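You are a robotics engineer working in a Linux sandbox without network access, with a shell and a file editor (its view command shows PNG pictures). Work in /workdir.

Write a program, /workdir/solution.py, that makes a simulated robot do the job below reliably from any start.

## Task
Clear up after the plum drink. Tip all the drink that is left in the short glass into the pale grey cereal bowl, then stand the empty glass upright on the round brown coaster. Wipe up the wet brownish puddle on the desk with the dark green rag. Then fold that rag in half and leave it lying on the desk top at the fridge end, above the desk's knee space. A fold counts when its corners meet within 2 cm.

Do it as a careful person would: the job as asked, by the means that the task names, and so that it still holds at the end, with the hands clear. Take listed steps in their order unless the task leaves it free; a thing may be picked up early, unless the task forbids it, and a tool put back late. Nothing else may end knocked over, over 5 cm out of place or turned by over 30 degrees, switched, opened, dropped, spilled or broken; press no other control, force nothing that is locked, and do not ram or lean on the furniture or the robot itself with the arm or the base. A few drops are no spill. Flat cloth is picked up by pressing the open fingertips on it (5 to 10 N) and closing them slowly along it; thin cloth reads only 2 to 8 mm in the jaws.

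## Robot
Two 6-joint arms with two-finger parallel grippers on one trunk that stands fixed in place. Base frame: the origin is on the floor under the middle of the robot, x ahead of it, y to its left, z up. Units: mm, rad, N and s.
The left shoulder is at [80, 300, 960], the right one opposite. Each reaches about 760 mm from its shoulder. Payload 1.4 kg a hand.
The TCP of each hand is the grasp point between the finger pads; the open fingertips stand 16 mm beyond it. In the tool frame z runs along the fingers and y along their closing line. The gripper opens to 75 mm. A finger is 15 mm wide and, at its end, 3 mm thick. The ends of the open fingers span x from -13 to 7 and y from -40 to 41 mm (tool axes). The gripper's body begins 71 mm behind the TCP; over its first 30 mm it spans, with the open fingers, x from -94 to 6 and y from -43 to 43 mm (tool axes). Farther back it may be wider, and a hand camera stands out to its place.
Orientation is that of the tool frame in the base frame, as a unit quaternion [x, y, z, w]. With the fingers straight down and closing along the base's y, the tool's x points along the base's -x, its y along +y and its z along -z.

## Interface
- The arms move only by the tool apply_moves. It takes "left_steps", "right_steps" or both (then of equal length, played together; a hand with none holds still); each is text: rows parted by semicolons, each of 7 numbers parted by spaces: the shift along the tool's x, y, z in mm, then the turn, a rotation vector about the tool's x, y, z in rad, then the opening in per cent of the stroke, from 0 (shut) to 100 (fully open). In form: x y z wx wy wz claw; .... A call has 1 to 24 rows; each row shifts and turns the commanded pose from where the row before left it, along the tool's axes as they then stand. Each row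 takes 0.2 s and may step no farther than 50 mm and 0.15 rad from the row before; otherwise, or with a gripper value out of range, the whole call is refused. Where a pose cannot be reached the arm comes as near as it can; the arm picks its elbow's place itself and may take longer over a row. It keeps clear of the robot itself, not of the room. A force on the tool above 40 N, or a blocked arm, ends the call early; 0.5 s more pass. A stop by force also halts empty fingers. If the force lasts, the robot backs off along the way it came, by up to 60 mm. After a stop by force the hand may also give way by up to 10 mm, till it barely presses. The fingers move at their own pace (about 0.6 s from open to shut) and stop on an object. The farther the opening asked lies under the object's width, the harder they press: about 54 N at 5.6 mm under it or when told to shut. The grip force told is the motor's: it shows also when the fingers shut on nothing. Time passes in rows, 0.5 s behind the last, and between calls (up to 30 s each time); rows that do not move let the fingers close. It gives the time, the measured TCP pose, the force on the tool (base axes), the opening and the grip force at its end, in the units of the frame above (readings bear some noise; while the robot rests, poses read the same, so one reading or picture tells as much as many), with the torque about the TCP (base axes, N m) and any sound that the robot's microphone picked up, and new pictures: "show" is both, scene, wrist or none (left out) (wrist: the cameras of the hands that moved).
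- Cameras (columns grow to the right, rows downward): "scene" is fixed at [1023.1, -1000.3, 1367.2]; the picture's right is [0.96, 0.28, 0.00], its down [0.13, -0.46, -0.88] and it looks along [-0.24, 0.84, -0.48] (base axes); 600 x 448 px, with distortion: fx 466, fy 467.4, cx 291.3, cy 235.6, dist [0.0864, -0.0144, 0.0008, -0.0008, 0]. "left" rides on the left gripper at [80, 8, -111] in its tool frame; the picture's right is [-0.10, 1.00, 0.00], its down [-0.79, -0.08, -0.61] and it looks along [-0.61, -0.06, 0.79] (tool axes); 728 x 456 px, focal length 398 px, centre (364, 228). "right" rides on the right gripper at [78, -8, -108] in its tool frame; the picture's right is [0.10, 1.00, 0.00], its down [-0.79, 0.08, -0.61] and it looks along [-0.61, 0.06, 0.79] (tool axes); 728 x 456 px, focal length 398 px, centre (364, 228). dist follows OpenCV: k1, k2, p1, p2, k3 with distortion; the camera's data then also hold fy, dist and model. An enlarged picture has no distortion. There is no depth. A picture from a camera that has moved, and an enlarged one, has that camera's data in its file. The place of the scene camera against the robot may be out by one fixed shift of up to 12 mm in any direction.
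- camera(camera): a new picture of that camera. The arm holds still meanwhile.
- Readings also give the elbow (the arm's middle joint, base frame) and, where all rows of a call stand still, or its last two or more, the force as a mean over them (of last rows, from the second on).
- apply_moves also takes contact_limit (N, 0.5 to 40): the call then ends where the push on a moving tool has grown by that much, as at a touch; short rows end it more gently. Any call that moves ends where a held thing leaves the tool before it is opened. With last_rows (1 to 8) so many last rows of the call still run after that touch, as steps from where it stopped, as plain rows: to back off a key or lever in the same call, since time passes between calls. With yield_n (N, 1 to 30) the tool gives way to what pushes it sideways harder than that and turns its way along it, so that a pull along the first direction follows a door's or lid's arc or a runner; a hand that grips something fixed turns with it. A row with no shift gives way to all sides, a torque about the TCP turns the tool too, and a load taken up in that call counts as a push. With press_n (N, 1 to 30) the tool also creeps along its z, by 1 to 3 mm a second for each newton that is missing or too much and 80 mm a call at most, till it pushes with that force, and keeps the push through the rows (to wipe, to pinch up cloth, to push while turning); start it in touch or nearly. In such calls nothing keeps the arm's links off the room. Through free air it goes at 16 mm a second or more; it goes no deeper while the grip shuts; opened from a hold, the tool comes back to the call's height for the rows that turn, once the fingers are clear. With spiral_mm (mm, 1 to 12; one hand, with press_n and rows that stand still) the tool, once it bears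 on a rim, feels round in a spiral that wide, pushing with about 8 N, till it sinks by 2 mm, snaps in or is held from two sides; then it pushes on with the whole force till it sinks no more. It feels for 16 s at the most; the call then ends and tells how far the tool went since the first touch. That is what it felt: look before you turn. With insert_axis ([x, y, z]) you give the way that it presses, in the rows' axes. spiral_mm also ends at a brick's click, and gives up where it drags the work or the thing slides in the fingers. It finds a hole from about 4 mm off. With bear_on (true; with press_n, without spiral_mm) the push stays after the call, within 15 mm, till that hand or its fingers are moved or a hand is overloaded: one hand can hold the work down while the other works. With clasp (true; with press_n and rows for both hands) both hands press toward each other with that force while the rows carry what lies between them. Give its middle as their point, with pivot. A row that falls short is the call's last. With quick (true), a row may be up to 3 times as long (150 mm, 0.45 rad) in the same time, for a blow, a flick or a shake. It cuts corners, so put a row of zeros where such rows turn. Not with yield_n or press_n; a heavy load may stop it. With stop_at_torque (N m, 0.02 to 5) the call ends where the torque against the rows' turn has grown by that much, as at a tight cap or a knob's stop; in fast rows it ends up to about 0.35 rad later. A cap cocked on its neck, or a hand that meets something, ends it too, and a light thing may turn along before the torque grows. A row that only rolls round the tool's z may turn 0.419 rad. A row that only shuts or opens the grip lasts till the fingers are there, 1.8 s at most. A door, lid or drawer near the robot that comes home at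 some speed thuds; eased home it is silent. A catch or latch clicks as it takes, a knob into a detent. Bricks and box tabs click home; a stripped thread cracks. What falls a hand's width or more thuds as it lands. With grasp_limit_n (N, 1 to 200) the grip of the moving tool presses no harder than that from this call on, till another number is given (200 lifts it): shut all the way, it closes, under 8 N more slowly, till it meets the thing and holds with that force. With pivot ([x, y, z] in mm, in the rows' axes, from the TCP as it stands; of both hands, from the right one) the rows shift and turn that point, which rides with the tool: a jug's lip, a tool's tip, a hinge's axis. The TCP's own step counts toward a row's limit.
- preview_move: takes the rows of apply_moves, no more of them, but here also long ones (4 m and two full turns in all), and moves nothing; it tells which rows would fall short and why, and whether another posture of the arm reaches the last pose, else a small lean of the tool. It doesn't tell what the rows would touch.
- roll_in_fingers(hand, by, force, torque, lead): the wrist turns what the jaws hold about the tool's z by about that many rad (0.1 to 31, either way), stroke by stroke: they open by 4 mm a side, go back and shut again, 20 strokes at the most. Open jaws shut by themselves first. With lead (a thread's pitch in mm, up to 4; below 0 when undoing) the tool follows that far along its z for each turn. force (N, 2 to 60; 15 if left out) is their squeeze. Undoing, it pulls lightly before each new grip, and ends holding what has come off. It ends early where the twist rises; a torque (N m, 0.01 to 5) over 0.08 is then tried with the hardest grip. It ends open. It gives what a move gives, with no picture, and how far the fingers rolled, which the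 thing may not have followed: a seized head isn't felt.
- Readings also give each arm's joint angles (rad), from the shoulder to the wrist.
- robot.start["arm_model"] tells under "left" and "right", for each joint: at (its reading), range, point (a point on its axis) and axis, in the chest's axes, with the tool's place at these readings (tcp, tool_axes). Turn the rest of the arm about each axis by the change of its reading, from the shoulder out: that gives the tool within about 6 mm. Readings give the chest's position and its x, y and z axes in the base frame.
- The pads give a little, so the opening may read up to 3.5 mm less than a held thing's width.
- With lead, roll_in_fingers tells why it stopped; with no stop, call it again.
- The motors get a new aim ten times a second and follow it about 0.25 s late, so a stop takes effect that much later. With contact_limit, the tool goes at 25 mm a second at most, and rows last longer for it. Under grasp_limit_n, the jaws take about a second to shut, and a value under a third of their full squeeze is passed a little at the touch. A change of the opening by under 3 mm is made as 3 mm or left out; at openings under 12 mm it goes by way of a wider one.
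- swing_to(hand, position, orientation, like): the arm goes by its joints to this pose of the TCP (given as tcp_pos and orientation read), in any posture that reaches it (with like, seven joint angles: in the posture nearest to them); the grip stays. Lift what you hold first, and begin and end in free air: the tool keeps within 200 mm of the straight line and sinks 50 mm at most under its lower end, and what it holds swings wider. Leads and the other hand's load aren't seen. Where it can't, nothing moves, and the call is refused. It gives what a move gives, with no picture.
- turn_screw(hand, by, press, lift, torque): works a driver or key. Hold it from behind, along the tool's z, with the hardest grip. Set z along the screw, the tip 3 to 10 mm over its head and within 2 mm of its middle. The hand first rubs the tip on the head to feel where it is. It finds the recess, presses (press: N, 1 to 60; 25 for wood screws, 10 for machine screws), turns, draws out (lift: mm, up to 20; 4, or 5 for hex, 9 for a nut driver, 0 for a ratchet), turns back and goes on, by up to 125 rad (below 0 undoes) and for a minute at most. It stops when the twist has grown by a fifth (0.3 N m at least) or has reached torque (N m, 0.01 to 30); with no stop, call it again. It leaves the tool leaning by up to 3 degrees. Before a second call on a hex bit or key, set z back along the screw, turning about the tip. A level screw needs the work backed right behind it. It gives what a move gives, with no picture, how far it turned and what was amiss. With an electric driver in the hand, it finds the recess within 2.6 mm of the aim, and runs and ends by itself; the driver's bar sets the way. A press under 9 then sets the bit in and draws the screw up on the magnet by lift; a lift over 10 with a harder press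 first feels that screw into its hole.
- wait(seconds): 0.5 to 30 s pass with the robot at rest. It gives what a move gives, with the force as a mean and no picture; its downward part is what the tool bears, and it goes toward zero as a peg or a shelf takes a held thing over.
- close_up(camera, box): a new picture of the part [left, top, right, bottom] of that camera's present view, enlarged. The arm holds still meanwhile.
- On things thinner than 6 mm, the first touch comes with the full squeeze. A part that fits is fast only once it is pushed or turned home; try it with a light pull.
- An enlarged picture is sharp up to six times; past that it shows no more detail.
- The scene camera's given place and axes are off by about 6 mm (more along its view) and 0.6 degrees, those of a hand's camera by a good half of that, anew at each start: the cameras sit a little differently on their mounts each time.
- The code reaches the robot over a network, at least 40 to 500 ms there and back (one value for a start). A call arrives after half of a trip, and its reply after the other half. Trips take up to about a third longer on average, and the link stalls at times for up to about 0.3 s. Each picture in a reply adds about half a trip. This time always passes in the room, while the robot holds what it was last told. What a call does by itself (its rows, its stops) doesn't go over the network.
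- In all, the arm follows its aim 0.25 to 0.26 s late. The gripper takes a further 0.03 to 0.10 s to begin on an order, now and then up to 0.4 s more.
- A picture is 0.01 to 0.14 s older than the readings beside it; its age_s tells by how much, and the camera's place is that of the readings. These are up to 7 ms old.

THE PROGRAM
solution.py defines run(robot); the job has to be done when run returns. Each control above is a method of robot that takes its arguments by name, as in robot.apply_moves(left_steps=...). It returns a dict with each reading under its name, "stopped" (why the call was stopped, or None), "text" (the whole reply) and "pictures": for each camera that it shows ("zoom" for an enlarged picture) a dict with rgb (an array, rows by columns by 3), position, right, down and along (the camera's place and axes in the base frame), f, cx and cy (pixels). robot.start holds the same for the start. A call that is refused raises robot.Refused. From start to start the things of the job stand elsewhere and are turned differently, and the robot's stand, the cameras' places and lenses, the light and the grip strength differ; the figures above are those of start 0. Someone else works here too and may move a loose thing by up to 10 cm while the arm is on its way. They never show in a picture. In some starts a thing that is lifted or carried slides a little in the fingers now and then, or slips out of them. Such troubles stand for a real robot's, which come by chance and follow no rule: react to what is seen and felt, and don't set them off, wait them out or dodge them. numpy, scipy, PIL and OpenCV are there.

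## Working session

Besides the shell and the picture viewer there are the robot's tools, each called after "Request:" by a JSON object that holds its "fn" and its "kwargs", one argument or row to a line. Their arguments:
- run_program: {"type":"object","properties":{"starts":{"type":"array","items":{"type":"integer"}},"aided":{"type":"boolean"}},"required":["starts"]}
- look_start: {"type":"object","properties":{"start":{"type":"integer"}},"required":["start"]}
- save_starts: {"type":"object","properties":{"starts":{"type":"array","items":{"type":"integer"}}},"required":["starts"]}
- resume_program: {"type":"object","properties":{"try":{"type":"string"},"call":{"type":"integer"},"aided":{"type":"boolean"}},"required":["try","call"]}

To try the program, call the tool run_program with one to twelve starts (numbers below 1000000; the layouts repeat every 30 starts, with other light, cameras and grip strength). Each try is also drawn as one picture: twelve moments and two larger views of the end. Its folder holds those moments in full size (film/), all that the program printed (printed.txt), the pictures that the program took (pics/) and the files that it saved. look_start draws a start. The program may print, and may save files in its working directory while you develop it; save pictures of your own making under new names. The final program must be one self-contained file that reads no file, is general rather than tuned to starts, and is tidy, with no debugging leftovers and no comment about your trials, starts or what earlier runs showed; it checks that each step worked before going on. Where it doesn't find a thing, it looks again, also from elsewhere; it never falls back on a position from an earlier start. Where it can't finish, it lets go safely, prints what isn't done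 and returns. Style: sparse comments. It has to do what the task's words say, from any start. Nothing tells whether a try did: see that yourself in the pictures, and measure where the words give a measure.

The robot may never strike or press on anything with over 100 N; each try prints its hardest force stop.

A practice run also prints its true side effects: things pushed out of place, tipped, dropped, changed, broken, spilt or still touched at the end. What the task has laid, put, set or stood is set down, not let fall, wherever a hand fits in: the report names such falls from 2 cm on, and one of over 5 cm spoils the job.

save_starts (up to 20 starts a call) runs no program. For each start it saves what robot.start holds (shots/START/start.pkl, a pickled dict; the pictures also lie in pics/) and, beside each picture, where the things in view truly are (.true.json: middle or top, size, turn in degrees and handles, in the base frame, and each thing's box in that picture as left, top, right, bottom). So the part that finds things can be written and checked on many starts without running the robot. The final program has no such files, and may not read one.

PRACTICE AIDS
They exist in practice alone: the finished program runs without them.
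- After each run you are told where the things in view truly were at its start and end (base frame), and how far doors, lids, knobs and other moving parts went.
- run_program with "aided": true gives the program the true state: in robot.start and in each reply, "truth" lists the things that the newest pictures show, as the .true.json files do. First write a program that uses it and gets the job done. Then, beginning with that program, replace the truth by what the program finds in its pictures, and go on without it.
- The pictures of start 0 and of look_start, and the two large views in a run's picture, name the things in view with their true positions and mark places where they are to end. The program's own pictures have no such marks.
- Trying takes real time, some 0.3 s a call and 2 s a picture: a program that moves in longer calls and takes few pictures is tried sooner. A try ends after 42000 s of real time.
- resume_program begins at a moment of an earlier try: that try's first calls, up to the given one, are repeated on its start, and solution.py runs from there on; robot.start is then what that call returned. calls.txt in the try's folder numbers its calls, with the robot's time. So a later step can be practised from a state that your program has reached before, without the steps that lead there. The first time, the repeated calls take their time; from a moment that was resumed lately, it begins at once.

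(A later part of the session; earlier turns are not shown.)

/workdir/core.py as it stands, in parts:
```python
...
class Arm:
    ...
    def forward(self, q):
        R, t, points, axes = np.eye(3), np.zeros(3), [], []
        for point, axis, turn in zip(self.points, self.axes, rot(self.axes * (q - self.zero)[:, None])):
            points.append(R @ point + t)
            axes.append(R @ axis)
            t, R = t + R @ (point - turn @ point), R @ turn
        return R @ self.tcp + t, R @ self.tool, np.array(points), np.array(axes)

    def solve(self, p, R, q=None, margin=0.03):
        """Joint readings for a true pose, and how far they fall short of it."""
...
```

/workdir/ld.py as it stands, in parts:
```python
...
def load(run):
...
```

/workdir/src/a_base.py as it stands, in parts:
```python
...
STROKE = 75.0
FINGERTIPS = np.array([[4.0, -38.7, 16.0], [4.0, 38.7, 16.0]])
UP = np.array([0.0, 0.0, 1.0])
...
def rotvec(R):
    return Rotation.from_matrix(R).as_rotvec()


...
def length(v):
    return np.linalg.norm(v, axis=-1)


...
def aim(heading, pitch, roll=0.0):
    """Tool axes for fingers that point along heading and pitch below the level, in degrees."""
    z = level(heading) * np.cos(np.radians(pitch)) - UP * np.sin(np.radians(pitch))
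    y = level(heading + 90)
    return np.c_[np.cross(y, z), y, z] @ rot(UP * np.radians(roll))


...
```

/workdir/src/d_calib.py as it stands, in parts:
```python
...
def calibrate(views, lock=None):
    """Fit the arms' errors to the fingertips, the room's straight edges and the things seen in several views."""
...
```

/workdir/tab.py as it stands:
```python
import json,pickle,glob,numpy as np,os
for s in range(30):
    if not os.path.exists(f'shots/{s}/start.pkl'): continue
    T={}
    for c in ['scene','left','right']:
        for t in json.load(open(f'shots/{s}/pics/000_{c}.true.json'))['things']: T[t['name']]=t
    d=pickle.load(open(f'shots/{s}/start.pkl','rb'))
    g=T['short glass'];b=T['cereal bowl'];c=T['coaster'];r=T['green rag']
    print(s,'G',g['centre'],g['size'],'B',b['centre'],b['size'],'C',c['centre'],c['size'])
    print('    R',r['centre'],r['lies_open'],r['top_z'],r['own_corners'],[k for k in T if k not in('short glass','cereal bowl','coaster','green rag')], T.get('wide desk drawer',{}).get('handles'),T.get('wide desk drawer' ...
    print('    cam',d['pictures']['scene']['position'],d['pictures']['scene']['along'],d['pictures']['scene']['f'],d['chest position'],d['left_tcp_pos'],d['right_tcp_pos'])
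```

```bash
cd /workdir && cat exp.py ld.py t11.py show.py solution.py build.sh; python3 tab.py
```

```text
import pickle
from core import *
import core
np.set_printoptions(suppress=True,linewidth=200,precision=1)
def note(*a):
    with open('notes.txt','a') as f: print(*a,file=f)
class Spy:
    """records every reply"""
    def __init__(s,robot): s.r=robot; s.start=robot.start; s.Refused=robot.Refused; s.log=[dict(start=robot.start)]; s.last=robot.start
    def __getattr__(s,n):
        def f(**kw):
            r=getattr(s.r,n)(**kw); s.log.append(dict(call=n,kw=kw,r=r))
            if 'time' in r: s.last=r
            if r.get('truth'): s.truth={t['name']:t for t in r['truth']}
            if r['stopped']: note('  STOP',len(s.log)-1,r['stopped'][:150])
            return r
        return f
    def save(s): pickle.dump(s.log,open('log.pkl','wb'))
import pickle,sys,time
from core import *
import core
np.set_printoptions(suppress=True,linewidth=200)
class Fake: pass
def load(run):
    log=pickle.load(open(run+'/log.pkl','rb')); rb=Fake(); rb.start=log[0]['start']
    arms={s:Arm(rb,s) for s in('right','left')}; V=[]
    for i,e in enumerate(log[1:]):
        for s,a in arms.items():
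            if s+'_tcp_pos' in e['r']: a.read(e['r'])
            if s in e['r'].get('pictures',{}): V.append(View(e['r']['pictures'][s],a)); V[-1].call=i+1
    return arms,V,{t['name']:t for t in rb.start.get('truth',[])},log
from ld import *
NM={'glass':'short glass','bowl':'cereal bowl','coaster':'coaster'}
for s in (1,5,9,10,13,16,25,38):
    arms,V,T,log=load(f'runs/007_start{s}'); t=time.time(); core.TIPW=1000
    views={a:[v for v in V if v.arm is a] for a in arms.values()}
    marks,sh,tips,flat=calibrate(views,{k:np.array(T[n]['centre']) for k,n in NM.items()})
    print(s,round(time.time()-t),{k:sum(f[0]==k for f in flat) for k in marks})
    for a in arms.values():
        v=views[a][0]; d=v.ray(tips[a])@v.tool[1]; o=(v.origin-v.tool[0])@v.tool[1]; P=o+d*(16-o[2])/d[:,2:]
        print('  ',a.side[0],np.round(np.degrees(a.errors[:6]),1),np.round(a.errors[6:12],1),np.round(np.degrees(a.errors[12:]),2),'tips',np.round(P[:,:2].ravel(),1))
import sys,cv2,numpy as np
# usage: show.py out cols scale files...
out=sys.argv[1];cols=int(sys.argv[2]);sc=float(sys.argv[3]);ims=[]
for f in sys.argv[4:]:
    im=cv2.imread(f)
    im=(255*np.clip(im/max(1,np.percentile(im,97))*0.85,0,1)**0.75).astype(np.uint8)
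    if ('_left' in f or '_right' in f) : im=im[::-1,::-1].copy()
    im=cv2.resize(im,None,fx=sc,fy=sc,interpolation=cv2.INTER_AREA if sc<1 else cv2.INTER_CUBIC)
    cv2.putText(im,f.split('/')[-1][:-4],(4,14),0,0.45,(0,255,255),1); ims.append(im)
H=max(i.shape[0] for i in ims);W=max(i.shape[1] for i in ims)
rows=-(-len(ims)//cols);M=np.zeros((H*rows,W*cols,3),np.uint8)
for k,i in enumerate(ims): M[k//cols*H:k//cols*H+i.shape[0],k%cols*W:k%cols*W+i.shape[1]]=i
cv2.imwrite(out,M)
import sys; sys.path.insert(0,'/workdir')
from exp import *
R=[(430,-320,1010,0,72,0),(450,-380,960,25,66,-20),(500,-330,930,0,50,0),(520,-320,980,5,58,40),(470,-300,1040,15,62,0),(520,-200,980,25,60,-35),(470,-120,990,30,66,0)]
L=[(420,250,1010,-10,72,0),(480,140,980,-15,58,-40),(430,20,980,-40,70,-20),(450,120,920,-20,66,0),(470,60,980,-35,62,35),(450,170,1030,-25,62,0),(500,200,960,-30,65,50)]
def run(robot):
    robot=Spy(robot); r,l=Arm(robot,'right'),Arm(robot,'left')
    for a,b in zip(R,L):
        play({r:r.rows([(np.array(a[:3],float),aim(*a[3:]))],35,.13),l:l.rows([(np.array(b[:3],float),aim(*b[3:]))],35,.13)},rest=5)
        robot.camera(camera='right');robot.camera(camera='left')
    robot.save()
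#!/bin/sh
cd /workdir; cat src/*.py > core.py
0 G [819.0, -266.0, 816.0] [71.0, 71.0, 72.0] B [760.0, -90.0, 814.0] [150.0, 148.0, 68.0] C [566.0, -218.0, 783.0] [100.0, 100.0, 6.0]
    R [553.0, 209.0, 787.0] 0.53 793.0 [[446.0, 281.0, 783.0], [449.0, 266.0, 790.0], [626.0, 300.0, 790.0], [625.0, 303.0, 783.0]] ['wide desk drawer'] [[430.0, -76.0, 698.0]] [-1.0, 0.0, 0.0]
    cam [ 1023.1 -1000.3  1367.2] [-0.2423  0.8411 -0.4835] 466.0 [0.0, -0.1, 960.0] [393.4, 301.1, 888.2] [397.2, -300.9, 884.3]
1 G [720.0, -245.0, 816.0] [71.0, 71.0, 72.0] B [753.0, -79.0, 814.0] [150.0, 148.0, 68.0] C [552.0, -328.0, 783.0] [100.0, 100.0, 6.0]
    R [553.0, 209.0, 787.0] 0.53 793.0 [[446.0, 281.0, 783.0], [449.0, 266.0, 790.0], [626.0, 300.0, 790.0], [625.0, 303.0, 783.0]] ['desk top fridge end', 'wide desk drawer'] [[430.0, -76.0, 698.0]] [-1.0, 0.0, 0.0]
    cam [  975.3 -1047.5  1266.1] [-0.1833  0.9116 -0.368 ] 500.7 [-0.1, 0.1, 960.0] [399.5, 297.3, 885.2] [397.4, -299.7, 884.4]
2 G [782.0, -198.0, 816.0] [71.0, 71.0, 72.0] B [728.0, -30.0, 814.0] [150.0, 148.0, 68.0] C [513.0, -217.0, 783.0] [100.0, 100.0, 6.0]
    R [553.0, 209.0, 787.0] 0.53 793.0 [[446.0, 281.0, 783.0], [449.0, 266.0, 790.0], [626.0, 300.0, 790.0], [625.0, 303.0, 783.0]] ['wide desk drawer'] [[430.0, -76.0, 698.0]] [-1.0, 0.0, 0.0]
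    cam [  823.3 -1062.   1318.3] [-0.0087  0.919  -0.3941] 535.2 [0.0, -0.0, 960.2] [395.1, 300.7, 888.0] [394.6, -302.1, 884.7]
3 G [688.0, -297.0, 816.0] [71.0, 71.0, 72.0] B [770.0, -42.0, 814.0] [150.0, 148.0, 68.0] C [537.0, -182.0, 783.0] [100.0, 100.0, 6.0]
    R [553.0, 209.0, 787.0] 0.53 793.0 [[446.0, 281.0, 783.0], [449.0, 266.0, 790.0], [626.0, 300.0, 790.0], [625.0, 303.0, 783.0]] ['desk top fridge end', 'wide desk drawer'] [[430.0, -76.0, 698.0]] [-1.0, 0.0, 0.0]
    cam [  834.7 -1067.8  1294.1] [-0.0161  0.9283 -0.3715] 537.7 [-0.1, -0.2, 959.9] [397.3, 297.6, 886.1] [394.0, -300.1, 885.1]
4 G [694.0, -235.0, 816.0] [71.0, 71.0, 72.0] B [726.0, -72.0, 814.0] [150.0, 148.0, 68.0] C [521.0, -291.0, 783.0] [100.0, 100.0, 6.0]
    R [553.0, 259.0, 787.0] 0.53 793.0 [[446.0, 331.0, 783.0], [449.0, 316.0, 790.0], [626.0, 350.0, 790.0], [625.0, 353.0, 783.0]] ['wide desk drawer'] [[430.0, -26.0, 698.0]] [-1.0, 0.0, 0.0]
    cam [ 572.1 -967.9 1426.7] [ 0.1951  0.8495 -0.4902] 536.5 [-0.1, -0.0, 960.1] [397.0, 301.1, 884.9] [394.0, -301.4, 884.4]
5 G [751.0, -376.0, 816.0] [71.0, 71.0, 72.0] B [723.0, -160.0, 814.0] [150.0, 148.0, 68.0] C [513.0, -287.0, 783.0] [100.0, 100.0, 6.0]
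    R [553.0, 159.0, 787.0] 0.53 793.0 [[446.0, 231.0, 783.0], [449.0, 216.0, 790.0], [626.0, 250.0, 790.0], [625.0, 253.0, 783.0]] ['desk top fridge end', 'wide desk drawer'] [[430.0, -126.0, 698.0]] [-1.0, 0.0, 0.0]
    cam [  946.2 -1041.6  1426.1] [-0.1633  0.8286 -0.5355] 478.0 [-0.0, 0.1, 960.0] [399.7, 300.5, 885.2] [397.3, -299.8, 884.0]
6 G [718.0, -252.0, 816.0] [71.0, 71.0, 72.0] B [765.0, -57.0, 814.0] [150.0, 148.0, 68.0] C [567.0, -263.0, 783.0] [100.0, 100.0, 6.0]
    R [553.0, 209.0, 787.0] 0.53 793.0 [[446.0, 281.0, 783.0], [449.0, 266.0, 790.0], [626.0, 300.0, 790.0], [625.0, 303.0, 783.0]] ['desk top fridge end', 'wide desk drawer'] [[430.0, -76.0, 698.0]] [-1.0, 0.0, 0.0]
    cam [  826.9 -1078.6  1257.1] [-0.0043  0.9432 -0.3321] 549.0 [-0.1, 0.0, 960.1] [398.3, 302.8, 885.2] [397.7, -300.1, 883.8]
7 G [641.0, -296.0, 816.0] [71.0, 71.0, 72.0] B [717.0, -120.0, 814.0] [150.0, 148.0, 68.0] C [491.0, -341.0, 783.0] [100.0, 100.0, 6.0]
    R [553.0, 159.0, 787.0] 0.53 793.0 [[446.0, 231.0, 783.0], [449.0, 216.0, 790.0], [626.0, 250.0, 790.0], [625.0, 253.0, 783.0]] ['desk top fridge end', 'wide desk drawer'] [[430.0, -126.0, 698.0]] [-1.0, 0.0, 0.0]
    cam [  991.5 -1458.2  1247.2] [-0.3017  0.9333 -0.1948] 615.1 [0.1, -0.0, 960.0] [397.9, 296.7, 885.9] [397.7, -297.5, 884.2]
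8 G [806.0, -302.0, 816.0] [71.0, 71.0, 72.0] B [800.0, -113.0, 814.0] [150.0, 148.0, 68.0] C [560.0, -284.0, 783.0] [100.0, 100.0, 6.0]
    R [553.0, 209.0, 787.0] 0.53 793.0 [[446.0, 281.0, 783.0], [449.0, 266.0, 790.0], [626.0, 300.0, 790.0], [625.0, 303.0, 783.0]] ['wide desk drawer'] [[430.0, -76.0, 698.0]] [-1.0, 0.0, 0.0]
    cam [  606.5 -1086.   1230.4] [ 0.1801  0.9444 -0.2752] 508.8 [-0.0, 0.0, 959.9] [398.0, 297.7, 885.3] [397.5, -299.8, 884.5]
9 G [691.0, -312.0, 816.0] [71.0, 71.0, 72.0] B [703.0, -137.0, 814.0] [150.0, 148.0, 68.0] C [501.0, -240.0, 783.0] [100.0, 100.0, 6.0]
    R [553.0, 259.0, 787.0] 0.53 793.0 [[446.0, 331.0, 783.0], [449.0, 316.0, 790.0], [626.0, 350.0, 790.0], [625.0, 353.0, 783.0]] ['desk top fridge end', 'wide desk drawer'] [[430.0, -26.0, 698.0]] [-1.0, 0.0, 0.0]
    cam [ 756.8 -993.  1387.6] [ 0.044   0.8842 -0.465 ] 569.3 [-0.2, 0.1, 960.1] [398.0, 303.1, 885.1] [398.8, -300.9, 884.1]
10 G [762.0, -409.0, 816.0] [71.0, 71.0, 72.0] B [659.0, -160.0, 814.0] [150.0, 148.0, 68.0] C [518.0, -395.0, 783.0] [100.0, 100.0, 6.0]
    R [553.0, 159.0, 787.0] 0.53 793.0 [[446.0, 231.0, 783.0], [449.0, 216.0, 790.0], [626.0, 250.0, 790.0], [625.0, 253.0, 783.0]] ['desk top fridge end', 'top desk drawer'] None None
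    cam [  538.7 -1133.   1196.9] [ 0.245   0.9361 -0.2525] 501.9 [-0.1, 0.0, 960.0] [397.0, 298.1, 885.2] [301.8, -565.9, 887.7]
11 G [738.0, -303.0, 816.0] [71.0, 71.0, 72.0] B [684.0, -95.0, 814.0] [150.0, 148.0, 68.0] C [574.0, -360.0, 783.0] [100.0, 100.0, 6.0]
    R [553.0, 209.0, 787.0] 0.53 793.0 [[446.0, 281.0, 783.0], [449.0, 266.0, 790.0], [626.0, 300.0, 790.0], [625.0, 303.0, 783.0]] ['desk top fridge end', 'wide desk drawer'] [[430.0, -76.0, 698.0]] [-1.0, 0.0, 0.0]
    cam [  643.1 -1099.7  1173.9] [ 0.1913  0.9544 -0.2294] 566.9 [0.1, 0.1, 960.0] [397.6, 302.0, 885.4] [393.5, -299.7, 884.3]
12 G [736.0, -314.0, 816.0] [71.0, 71.0, 72.0] B [751.0, -131.0, 814.0] [150.0, 148.0, 68.0] C [541.0, -356.0, 783.0] [100.0, 100.0, 6.0]
    R [553.0, 209.0, 787.0] 0.53 793.0 [[446.0, 281.0, 783.0], [449.0, 266.0, 790.0], [626.0, 300.0, 790.0], [625.0, 303.0, 783.0]] ['wide desk drawer'] [[430.0, -76.0, 698.0]] [-1.0, 0.0, 0.0]
    cam [  849.1 -1070.2  1277.7] [-0.0452  0.9319 -0.36  ] 538.2 [0.0, 0.1, 960.0] [397.2, 298.1, 885.3] [397.8, -302.7, 884.7]
13 G [732.0, -284.0, 816.0] [71.0, 71.0, 72.0] B [758.0, -107.0, 814.0] [150.0, 148.0, 68.0] C [579.0, -323.0, 783.0] [100.0, 100.0, 6.0]
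    R [603.0, 209.0, 787.0] 0.53 793.0 [[496.0, 281.0, 783.0], [499.0, 266.0, 790.0], [676.0, 300.0, 790.0], [675.0, 303.0, 783.0]] ['desk top fridge end', 'wide desk drawer'] [[480.0, -76.0, 698.0]] [-1.0, 0.0, 0.0]
    cam [  715.4 -1054.4  1356.8] [ 0.1309  0.9017 -0.412 ] 557.8 [0.0, -0.1, 960.2] [397.2, 302.8, 885.1] [397.7, -302.1, 884.2]
14 G [682.0, -360.0, 816.0] [71.0, 71.0, 72.0] B [776.0, -148.0, 814.0] [150.0, 148.0, 68.0] C [541.0, -362.0, 783.0] [100.0, 100.0, 6.0]
    R [553.0, 209.0, 787.0] 0.53 793.0 [[446.0, 281.0, 783.0], [449.0, 266.0, 790.0], [626.0, 300.0, 790.0], [625.0, 303.0, 783.0]] ['desk top fridge end', 'wide desk drawer'] [[430.0, -76.0, 698.0]] [-1.0, 0.0, 0.0]
    cam [  635.6 -1422.3  1341.1] [ 0.1231  0.9488 -0.291 ] 615.1 [-0.1, -0.2, 960.1] [397.0, 297.6, 885.0] [398.3, -301.3, 884.0]
15 G [686.0, -336.0, 816.0] [71.0, 71.0, 72.0] B [735.0, -93.0, 814.0] [150.0, 148.0, 68.0] C [533.0, -170.0, 783.0] [100.0, 100.0, 6.0]
    R [553.0, 209.0, 787.0] 0.53 793.0 [[446.0, 281.0, 783.0], [449.0, 266.0, 790.0], [626.0, 300.0, 790.0], [625.0, 303.0, 783.0]] ['desk top fridge end', 'wide desk drawer'] [[430.0, -76.0, 698.0]] [-1.0, 0.0, 0.0]
    cam [  820.  -1088.   1218.7] [-0.0362  0.9547 -0.2953] 542.7 [0.0, -0.0, 959.9] [397.1, 300.1, 885.6] [396.8, -302.8, 884.5]
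16 G [726.0, -208.0, 816.0] [71.0, 71.0, 72.0] B [736.0, 3.0, 814.0] [150.0, 148.0, 68.0] C [510.0, -160.0, 783.0] [100.0, 100.0, 6.0]
    R [553.0, 259.0, 787.0] 0.53 793.0 [[446.0, 331.0, 783.0], [449.0, 316.0, 790.0], [626.0, 350.0, 790.0], [625.0, 353.0, 783.0]] ['desk top fridge end', 'wide desk drawer'] [[430.0, -26.0, 698.0]] [-1.0, 0.0, 0.0]
    cam [ 987.2 -968.6 1348.6] [-0.2106  0.8643 -0.4568] 472.1 [0.1, -0.1, 960.0] [398.4, 301.6, 884.9] [396.2, -301.7, 884.2]
17 G [764.0, -281.0, 816.0] [71.0, 71.0, 72.0] B [709.0, -50.0, 814.0] [150.0, 148.0, 68.0] C [517.0, -245.0, 783.0] [100.0, 100.0, 6.0]
    R [553.0, 209.0, 787.0] 0.53 793.0 [[446.0, 281.0, 783.0], [449.0, 266.0, 790.0], [626.0, 300.0, 790.0], [625.0, 303.0, 783.0]] ['desk top fridge end', 'wide desk drawer'] [[430.0, -76.0, 698.0]] [-1.0, 0.0, 0.0]
    cam [  882.6 -1070.8  1255.9] [-0.0705  0.9378 -0.3399] 531.8 [-0.0, -0.0, 960.0] [397.0, 301.5, 885.1] [396.8, -300.6, 884.0]
18 G [652.0, -320.0, 816.0] [71.0, 71.0, 72.0] B [728.0, -65.0, 814.0] [150.0, 148.0, 68.0] C [518.0, -231.0, 783.0] [100.0, 100.0, 6.0]
    R [553.0, 209.0, 787.0] 0.53 793.0 [[446.0, 281.0, 783.0], [449.0, 266.0, 790.0], [626.0, 300.0, 790.0], [625.0, 303.0, 783.0]] ['desk top fridge end', 'wide desk drawer'] [[430.0, -76.0, 698.0]] [-1.0, 0.0, 0.0]
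    cam [  906.6 -1413.5  1329.4] [-0.079   0.9523 -0.2947] 615.1 [-0.2, 0.0, 959.9] [397.7, 300.8, 885.5] [396.6, -303.3, 884.5]
19 G [746.0, -262.0, 816.0] [71.0, 71.0, 72.0] B [715.0, -52.0, 814.0] [150.0, 148.0, 68.0] C [569.0, -306.0, 783.0] [100.0, 100.0, 6.0]
    R [553.0, 259.0, 787.0] 0.53 793.0 [[446.0, 331.0, 783.0], [449.0, 316.0, 790.0], [626.0, 350.0, 790.0], [625.0, 353.0, 783.0]] ['desk top fridge end', 'wide desk drawer'] [[430.0, -26.0, 698.0]] [-1.0, 0.0, 0.0]
    cam [  934.7 -1713.4  1560.5] [-0.0905  0.9284 -0.3603] 615.1 [-0.1, -0.1, 960.0] [397.7, 303.1, 885.4] [397.9, -301.8, 884.2]
20 G [742.0, -269.0, 816.0] [71.0, 71.0, 72.0] B [761.0, -111.0, 814.0] [150.0, 148.0, 68.0] C [531.0, -271.0, 783.0] [100.0, 100.0, 6.0]
    R [553.0, 159.0, 787.0] 0.53 793.0 [[446.0, 231.0, 783.0], [449.0, 216.0, 790.0], [626.0, 250.0, 790.0], [625.0, 253.0, 783.0]] ['desk top fridge end', 'wide desk drawer'] [[430.0, -126.0, 698.0]] [-1.0, 0.0, 0.0]
    cam [  905.6 -1125.5  1176.8] [-0.074   0.9629 -0.2595] 544.4 [-0.1, -0.1, 960.0] [399.3, 299.5, 885.3] [395.1, -302.6, 884.4]
21 G [663.0, -280.0, 816.0] [71.0, 71.0, 72.0] B [731.0, -104.0, 814.0] [150.0, 148.0, 68.0] C [503.0, -271.0, 783.0] [100.0, 100.0, 6.0]
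    R [553.0, 209.0, 787.0] 0.53 793.0 [[446.0, 281.0, 783.0], [449.0, 266.0, 790.0], [626.0, 300.0, 790.0], [625.0, 303.0, 783.0]] ['desk top fridge end', 'wide desk drawer'] [[430.0, -76.0, 698.0]] [-1.0, 0.0, 0.0]
    cam [  727.9 -1413.6  1383.7] [ 0.0617  0.9435 -0.3257] 615.1 [-0.1, -0.0, 960.3] [397.9, 299.3, 884.9] [396.3, -300.7, 884.1]
22 G [766.0, -271.0, 816.0] [71.0, 71.0, 72.0] B [752.0, -39.0, 814.0] [150.0, 148.0, 68.0] C [508.0, -191.0, 783.0] [100.0, 100.0, 6.0]
    R [553.0, 209.0, 787.0] 0.53 793.0 [[446.0, 281.0, 783.0], [449.0, 266.0, 790.0], [626.0, 300.0, 790.0], [625.0, 303.0, 783.0]] ['wide desk drawer'] [[430.0, -76.0, 698.0]] [-1.0, 0.0, 0.0]
    cam [  843.1 -1091.4  1187.6] [-0.0161  0.9653 -0.2606] 564.5 [-0.0, 0.1, 960.1] [397.4, 300.9, 885.6] [397.8, -299.8, 884.4]
23 G [702.0, -304.0, 816.0] [71.0, 71.0, 72.0] B [783.0, -132.0, 814.0] [150.0, 148.0, 68.0] C [522.0, -287.0, 783.0] [100.0, 100.0, 6.0]
    R [553.0, 209.0, 787.0] 0.53 793.0 [[446.0, 281.0, 783.0], [449.0, 266.0, 790.0], [626.0, 300.0, 790.0], [625.0, 303.0, 783.0]] ['desk top fridge end', 'wide desk drawer'] [[430.0, -76.0, 698.0]] [-1.0, 0.0, 0.0]
    cam [  670.6 -1101.4  1173.3] [ 0.1624  0.9623 -0.2184] 566.7 [0.1, -0.2, 960.1] [398.1, 304.0, 885.4] [397.3, -300.5, 884.4]
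24 G [690.0, -252.0, 816.0] [71.0, 71.0, 72.0] B [753.0, -81.0, 814.0] [150.0, 148.0, 68.0] C [568.0, -327.0, 783.0] [100.0, 100.0, 6.0]
    R [553.0, 209.0, 787.0] 0.53 793.0 [[446.0, 281.0, 783.0], [449.0, 266.0, 790.0], [626.0, 300.0, 790.0], [625.0, 303.0, 783.0]] ['desk top fridge end', 'wide desk drawer'] [[430.0, -76.0, 698.0]] [-1.0, 0.0, 0.0]
    cam [  755.  -1091.9  1224. ] [ 0.0923  0.9546 -0.2831] 585.7 [-0.1, -0.0, 959.9] [397.5, 297.8, 885.0] [397.4, -300.6, 883.0]
25 G [788.0, -341.0, 816.0] [71.0, 71.0, 72.0] B [682.0, -147.0, 814.0] [150.0, 148.0, 68.0] C [549.0, -369.0, 783.0] [100.0, 100.0, 6.0]
    R [553.0, 209.0, 787.0] 0.53 793.0 [[446.0, 281.0, 783.0], [449.0, 266.0, 790.0], [626.0, 300.0, 790.0], [625.0, 303.0, 783.0]] ['desk top fridge end', 'wide desk drawer'] [[430.0, -76.0, 698.0]] [-1.0, 0.0, 0.0]
    cam [  813.2 -1092.2  1199.1] [ 0.0031  0.9635 -0.2678] 563.7 [-0.1, -0.0, 960.0] [398.1, 303.6, 884.5] [395.9, -302.3, 884.2]
26 G [768.0, -245.0, 816.0] [71.0, 71.0, 72.0] B [751.0, -53.0, 814.0] [150.0, 148.0, 68.0] C [569.0, -238.0, 783.0] [100.0, 100.0, 6.0]
    R [553.0, 209.0, 787.0] 0.53 793.0 [[446.0, 281.0, 783.0], [449.0, 266.0, 790.0], [626.0, 300.0, 790.0], [625.0, 303.0, 783.0]] ['desk top fridge end', 'wide desk drawer'] [[430.0, -76.0, 698.0]] [-1.0, 0.0, 0.0]
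    cam [ 1015.3 -1003.5  1365.7] [-0.2348  0.8461 -0.4785] 464.3 [0.1, 0.1, 959.9] [393.8, 299.1, 889.0] [394.0, -301.0, 884.2]
27 G [800.0, -295.0, 816.0] [71.0, 71.0, 72.0] B [759.0, -110.0, 814.0] [150.0, 148.0, 68.0] C [550.0, -333.0, 783.0] [100.0, 100.0, 6.0]
    R [553.0, 209.0, 787.0] 0.53 793.0 [[446.0, 281.0, 783.0], [449.0, 266.0, 790.0], [626.0, 300.0, 790.0], [625.0, 303.0, 783.0]] ['desk top fridge end', 'wide desk drawer'] [[430.0, -76.0, 698.0]] [-1.0, 0.0, 0.0]
    cam [  28.1 -822.3 1246.6] [ 0.6686  0.6792 -0.3027] 520.2 [0.1, 0.2, 960.1] [397.6, 303.0, 884.9] [396.9, -302.5, 883.7]
28 G [671.0, -363.0, 816.0] [71.0, 71.0, 72.0] B [737.0, -115.0, 814.0] [150.0, 148.0, 68.0] C [548.0, -289.0, 783.0] [100.0, 100.0, 6.0]
    R [553.0, 209.0, 787.0] 0.53 793.0 [[446.0, 281.0, 783.0], [449.0, 266.0, 790.0], [626.0, 300.0, 790.0], [625.0, 303.0, 783.0]] ['desk top fridge end', 'wide desk drawer'] [[430.0, -76.0, 698.0]] [-1.0, 0.0, 0.0]
    cam [  792.7 -1067.4  1309. ] [-0.0256  0.9208 -0.3892] 537.5 [-0.2, 0.1, 959.9] [398.4, 303.0, 885.5] [398.4, -299.6, 884.3]
29 G [666.0, -328.0, 816.0] [71.0, 71.0, 72.0] B [707.0, -81.0, 814.0] [150.0, 148.0, 68.0] C [535.0, -185.0, 783.0] [100.0, 100.0, 6.0]
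    R [553.0, 209.0, 787.0] 0.53 793.0 [[446.0, 281.0, 783.0], [449.0, 266.0, 790.0], [626.0, 300.0, 790.0], [625.0, 303.0, 783.0]] ['desk top fridge end', 'wide desk drawer'] [[430.0, -76.0, 698.0]] [-1.0, 0.0, 0.0]
    cam [  867.3 -1357.4  1522.5] [-0.0585  0.8945 -0.4433] 615.1 [-0.0, -0.1, 959.8] [397.2, 298.4, 885.4] [397.8, -303.1, 884.8]
```

View /workdir/start0/pics/000_scene.png

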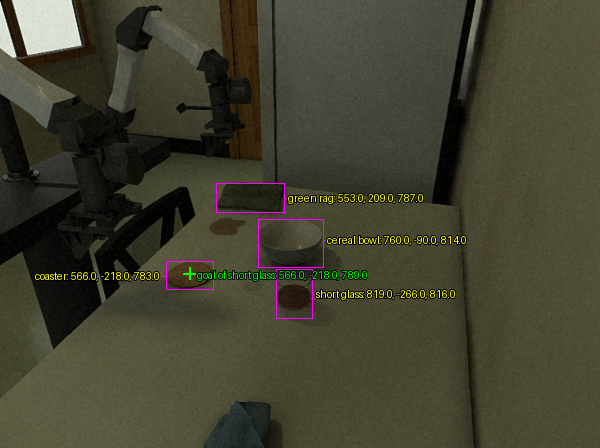

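```bash
cd /workdir && ls runs runs/007_start1 runs/007_start1/pics && python3 show.py v/a.png 4 0.55 runs/007_start1/pics/*_right.png runs/007_start1/pics/*_left.png
```

```text
runs:
003_start27
004_start0
005_start0
005_start1
005_start4
006_start1
006_start3
007_start1
007_start10
007_start13
007_start16
007_start25
007_start38
007_start5
007_start9

runs/007_start1:
calls.txt
film
film.png
log.pkl
pics
printed.txt
solution.py

runs/007_start1/pics:
000_left.json
000_left.png
000_right.json
000_right.png
000_scene.json
000_scene.png
002_right.json
002_right.png
003_left.json
003_left.png
006_right.json
006_right.png
007_left.json
007_left.png
009_right.json
009_right.png
010_left.json
010_left.png
013_right.json
013_right.png
014_left.json
014_left.png
016_right.json
016_right.png
017_left.json
017_left.png
020_right.json
020_right.png
021_left.json
021_left.png
023_right.json
023_right.png
024_left.json
024_left.png
```

View /workdir/v/a.png

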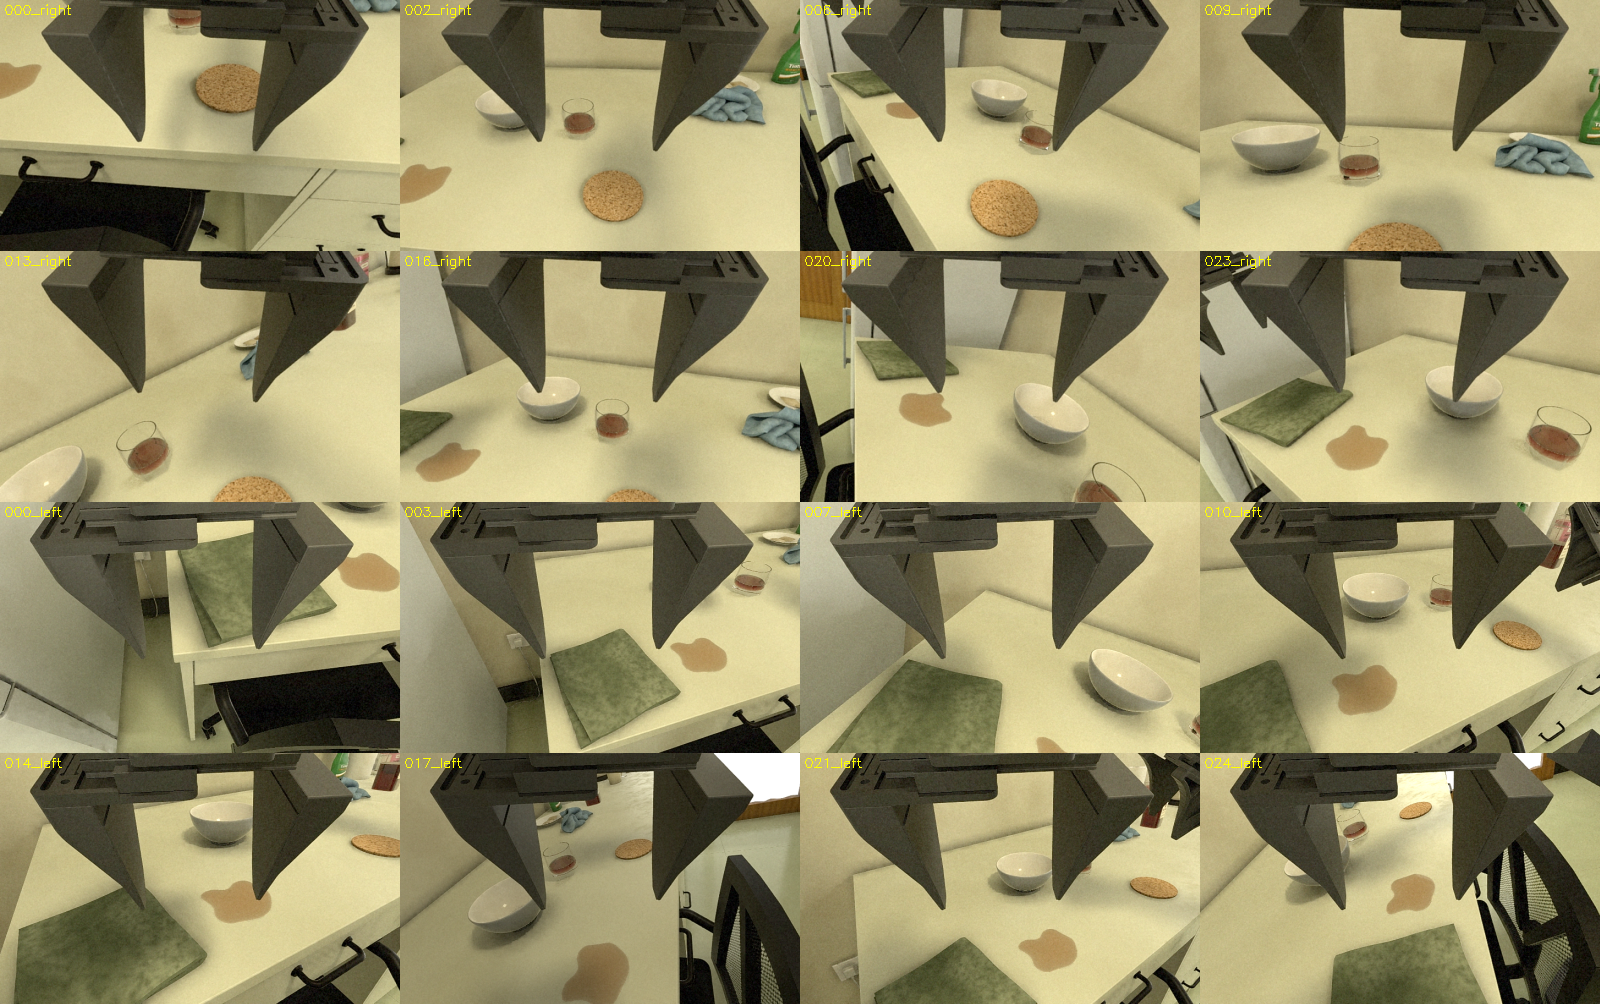

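```bash
cd /workdir && sed -i 's/FINGERTIPS = np.array(\[\[4.0, -38.7, 16.0\], \[4.0, 38.7, 16.0\]\])/FINGERTIPS = np.array([[5.0, -40.4, 16.0], [5.0, 40.4, 16.0]])/' src/a_base.py && ./build.sh && cat > t12.py <<'E'
from ld import *
import sys
NM={'glass':'short glass','bowl':'cereal bowl','coaster':'coaster'}
for s in map(int,sys.argv[1:]):
    arms,V,T,log=load(f'runs/007_start{s}'); core.TIPW=3
    views={a:[v for v in V if v.arm is a] for a in arms.values()}
    marks,sh,tips,flat=calibrate(views,{k:np.array(T[n]['centre']) for k,n in NM.items()})
    ref={k:a.errors.copy() for k,a in arms.items()}
    arms,V,T,log=load(f'runs/007_start{s}'); t=time.time()
    views={a:[v for v in V if v.arm is a] for a in arms.values()}
    marks,sh,tips,flat=calibrate(views)
    M={k:marks[k][:2]+d for k,d in zip(marks,sh.reshape(-1,2))}
    print(s,round(time.time()-t),{k:np.round(M[k]-T[n]['centre'][:2],1).tolist() for k,n in NM.items() if k in M})
    for k,a in arms.items():
        out=[]
        for p,R in ([(np.array([720,-280,820.]),aim(0,40)),(np.array([520,-280,825.]),aim(0,40)),(np.array([700,-150,900.]),aim(10,40,-100))] if k=='right' else [(np.array([550,200,796.]),aim(-10,70)),(np.array([550,0,796.]),aim(-30,70))]):
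            q,_=a.solve(p,R); t1=a.forward(q+ref[k][:6]); out.append(np.round(t1[0]+ref[k][6:9]-p,1).tolist()+[round(np.degrees(length(rotvec(t1[1]@R.T))),1)])
        print('  ',k[0],np.round(np.degrees(a.errors[:6]),1),np.round(a.errors[6:12],1),out)
E
(python3 t12.py 1 5 9 10 > /tmp/o1 &  python3 t12.py 13 16 25 38 > /tmp/o2; wait; cat /tmp/o1 /tmp/o2)
```

```text
1 13 {'glass': [-6.0, 0.7], 'bowl': [-6.3, 1.0], 'coaster': [-7.3, -1.3]}
   r [-0.3 -0.2  0.   0.  -2.   0.9] [-4.4 -3.4 -1.5 -1.7 -3.3 -4.6] [[7.2, -0.8, -0.3, np.float64(0.1)], [7.3, -0.4, -0.5, np.float64(0.1)], [7.5, -0.8, -0.4, np.float64(0.1)]]
   l [-0.  -0.   0.   4.   0.3 -1.5] [ 4.4  3.4  1.7  1.  -0.2 -4.2] [[7.7, -1.1, -1.2, np.float64(0.2)], [7.4, -0.6, -1.3, np.float64(0.1)]]
5 14 {'glass': [-7.5, -2.1], 'bowl': [-6.9, -0.1], 'coaster': [-7.8, -1.9]}
   r [-0.3 -0.1  0.   0.5 -2.   0.6] [-2.9 -4.8 -1.6  1.8  3.8 -2.6] [[9.0, 1.1, -0.2, np.float64(0.1)], [9.0, 1.3, -0.6, np.float64(0.1)], [9.2, 1.0, -0.3, np.float64(0.1)]]
   l [0.2 0.2 0.  3.8 1.3 3.6] [ 2.9  4.8  2.3 -1.4 -1.  -0.3] [[8.3, 0.1, -1.3, np.float64(0.1)], [6.4, 1.4, -1.7, np.float64(0.2)]]
9 12 {'glass': [-14.5, -2.4], 'bowl': [-15.3, -4.3], 'coaster': [-14.4, -2.6]}
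   r [ 0.3 -0.   0.1  3.9  0.8 -0.1] [ 3.2 -1.6 -1.4 -0.9  2.2  0.5] [[13.3, 3.0, 0.3, np.float64(0.3)], [13.2, 3.2, 0.5, np.float64(0.3)], [13.2, 3.3, 0.4, np.float64(0.3)]]
   l [-0.1  0.1  0.3  1.9 -1.4 -0.9] [-3.2  1.6 -0.9  0.5 -1.8  0.1] [[14.6, 4.2, 0.2, np.float64(0.0)], [8.6, 8.2, -0.9, np.float64(0.2)]]
10 18 {'glass': [-8.6, -11.1], 'bowl': [-7.3, -10.4], 'coaster': [-7.5, -10.4]}
   r [ 0.1 -0.1  0.2  3.8  2.   4.5] [10.1 -7.9 -3.3  1.4 -2.5  2.5] [[7.7, 11.0, 0.3, np.float64(0.1)], [7.7, 10.6, 0.1, np.float64(0.1)], [7.4, 10.9, 0.3, np.float64(0.1)]]
   l [-0.3 -0.1 -0.1 -1.  -4.2 -1.2] [-10.1   7.9   2.6   3.4  -0.5  -6.7] [[6.5, 9.5, -0.6, np.float64(0.1)], [-7.2, 18.5, -3.0, np.float64(0.3)]]
13 13 {'glass': [-17.3, 1.7], 'bowl': [-18.1, 0.5], 'coaster': [-15.8, 0.8]}
   r [ 0.3 -0.3  0.   2.2  0.2  2.4] [-5.4 -1.5 -4.3 -0.2 -2.1  4.6] [[15.8, -1.6, 0.5, np.float64(0.1)], [15.8, -1.1, 0.6, np.float64(0.1)], [16.1, -1.3, 0.6, np.float64(0.1)]]
   l [-0.3  0.1  0.2  5.4 -0.7 -1.8] [ 5.4  1.5 -1.2  2.8 -2.8 -1.6] [[15.5, 0.8, 0.7, np.float64(0.1)], [15.8, 0.7, 0.7, np.float64(0.1)]]
16 15 {'glass': [-2.6, -1.1], 'bowl': [-3.4, -1.4], 'coaster': [-2.3, -2.2]}
   r [-0.2 -0.2 -0.1 -1.1 -1.2 -1.6] [-6.4 -1.5 -0.5 -2.3 -0.1 -0.7] [[2.4, 1.0, 0.4, np.float64(0.1)], [2.5, 1.5, 0.3, np.float64(0.1)], [2.7, 1.2, 0.5, np.float64(0.1)]]
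   l [ 0.1  0.2  0.4  1.5 -0.5  0.9] [ 6.4  1.5  2.5  2.2  0.4 -2.8] [[2.6, 1.5, -0.1, np.float64(0.1)], [2.6, 1.4, -0.1, np.float64(0.1)]]
25 13 {'glass': [4.0, -8.6], 'bowl': [3.8, -7.5], 'coaster': [2.8, -7.8]}
   r [ 0.2 -0.1  0.  -1.6  1.6  0.3] [-1.7 -3.6 -0.1  1.6 -0.1 -5.8] [[-2.9, 8.4, -0.2, np.float64(0.1)], [-2.9, 8.0, -0.3, np.float64(0.1)], [-3.2, 8.3, -0.3, np.float64(0.1)]]
   l [ 0.2  0.  -0.   1.3 -0.5 -2.6] [ 1.7  3.6  3.9 -1.   0.6  3.8] [[0.6, 4.9, -1.9, np.float64(0.9)], [-1.0, 7.5, -2.3, np.float64(0.7)]]
38 15 {'glass': [-1.0, 2.0], 'bowl': [-1.2, 5.1], 'coaster': [-1.5, 3.4]}
   r [-0.1 -0.1  0.1  0.4 -0.4 -3.1] [-0.1  3.7  1.1 -0.8  1.7 -3.7] [[3.1, -3.4, 0.0, np.float64(0.1)], [3.3, -3.2, -0.4, np.float64(0.1)], [3.1, -3.4, -0.0, np.float64(0.1)]]
   l [ 0.3  0.1  0.   1.2  3.5 -3.1] [ 0.1 -3.7  3.7  1.4  0.6  0.7] [[1.8, -6.7, -2.0, np.float64(0.2)], [0.6, -6.7, -2.0, np.float64(0.3)]]
```

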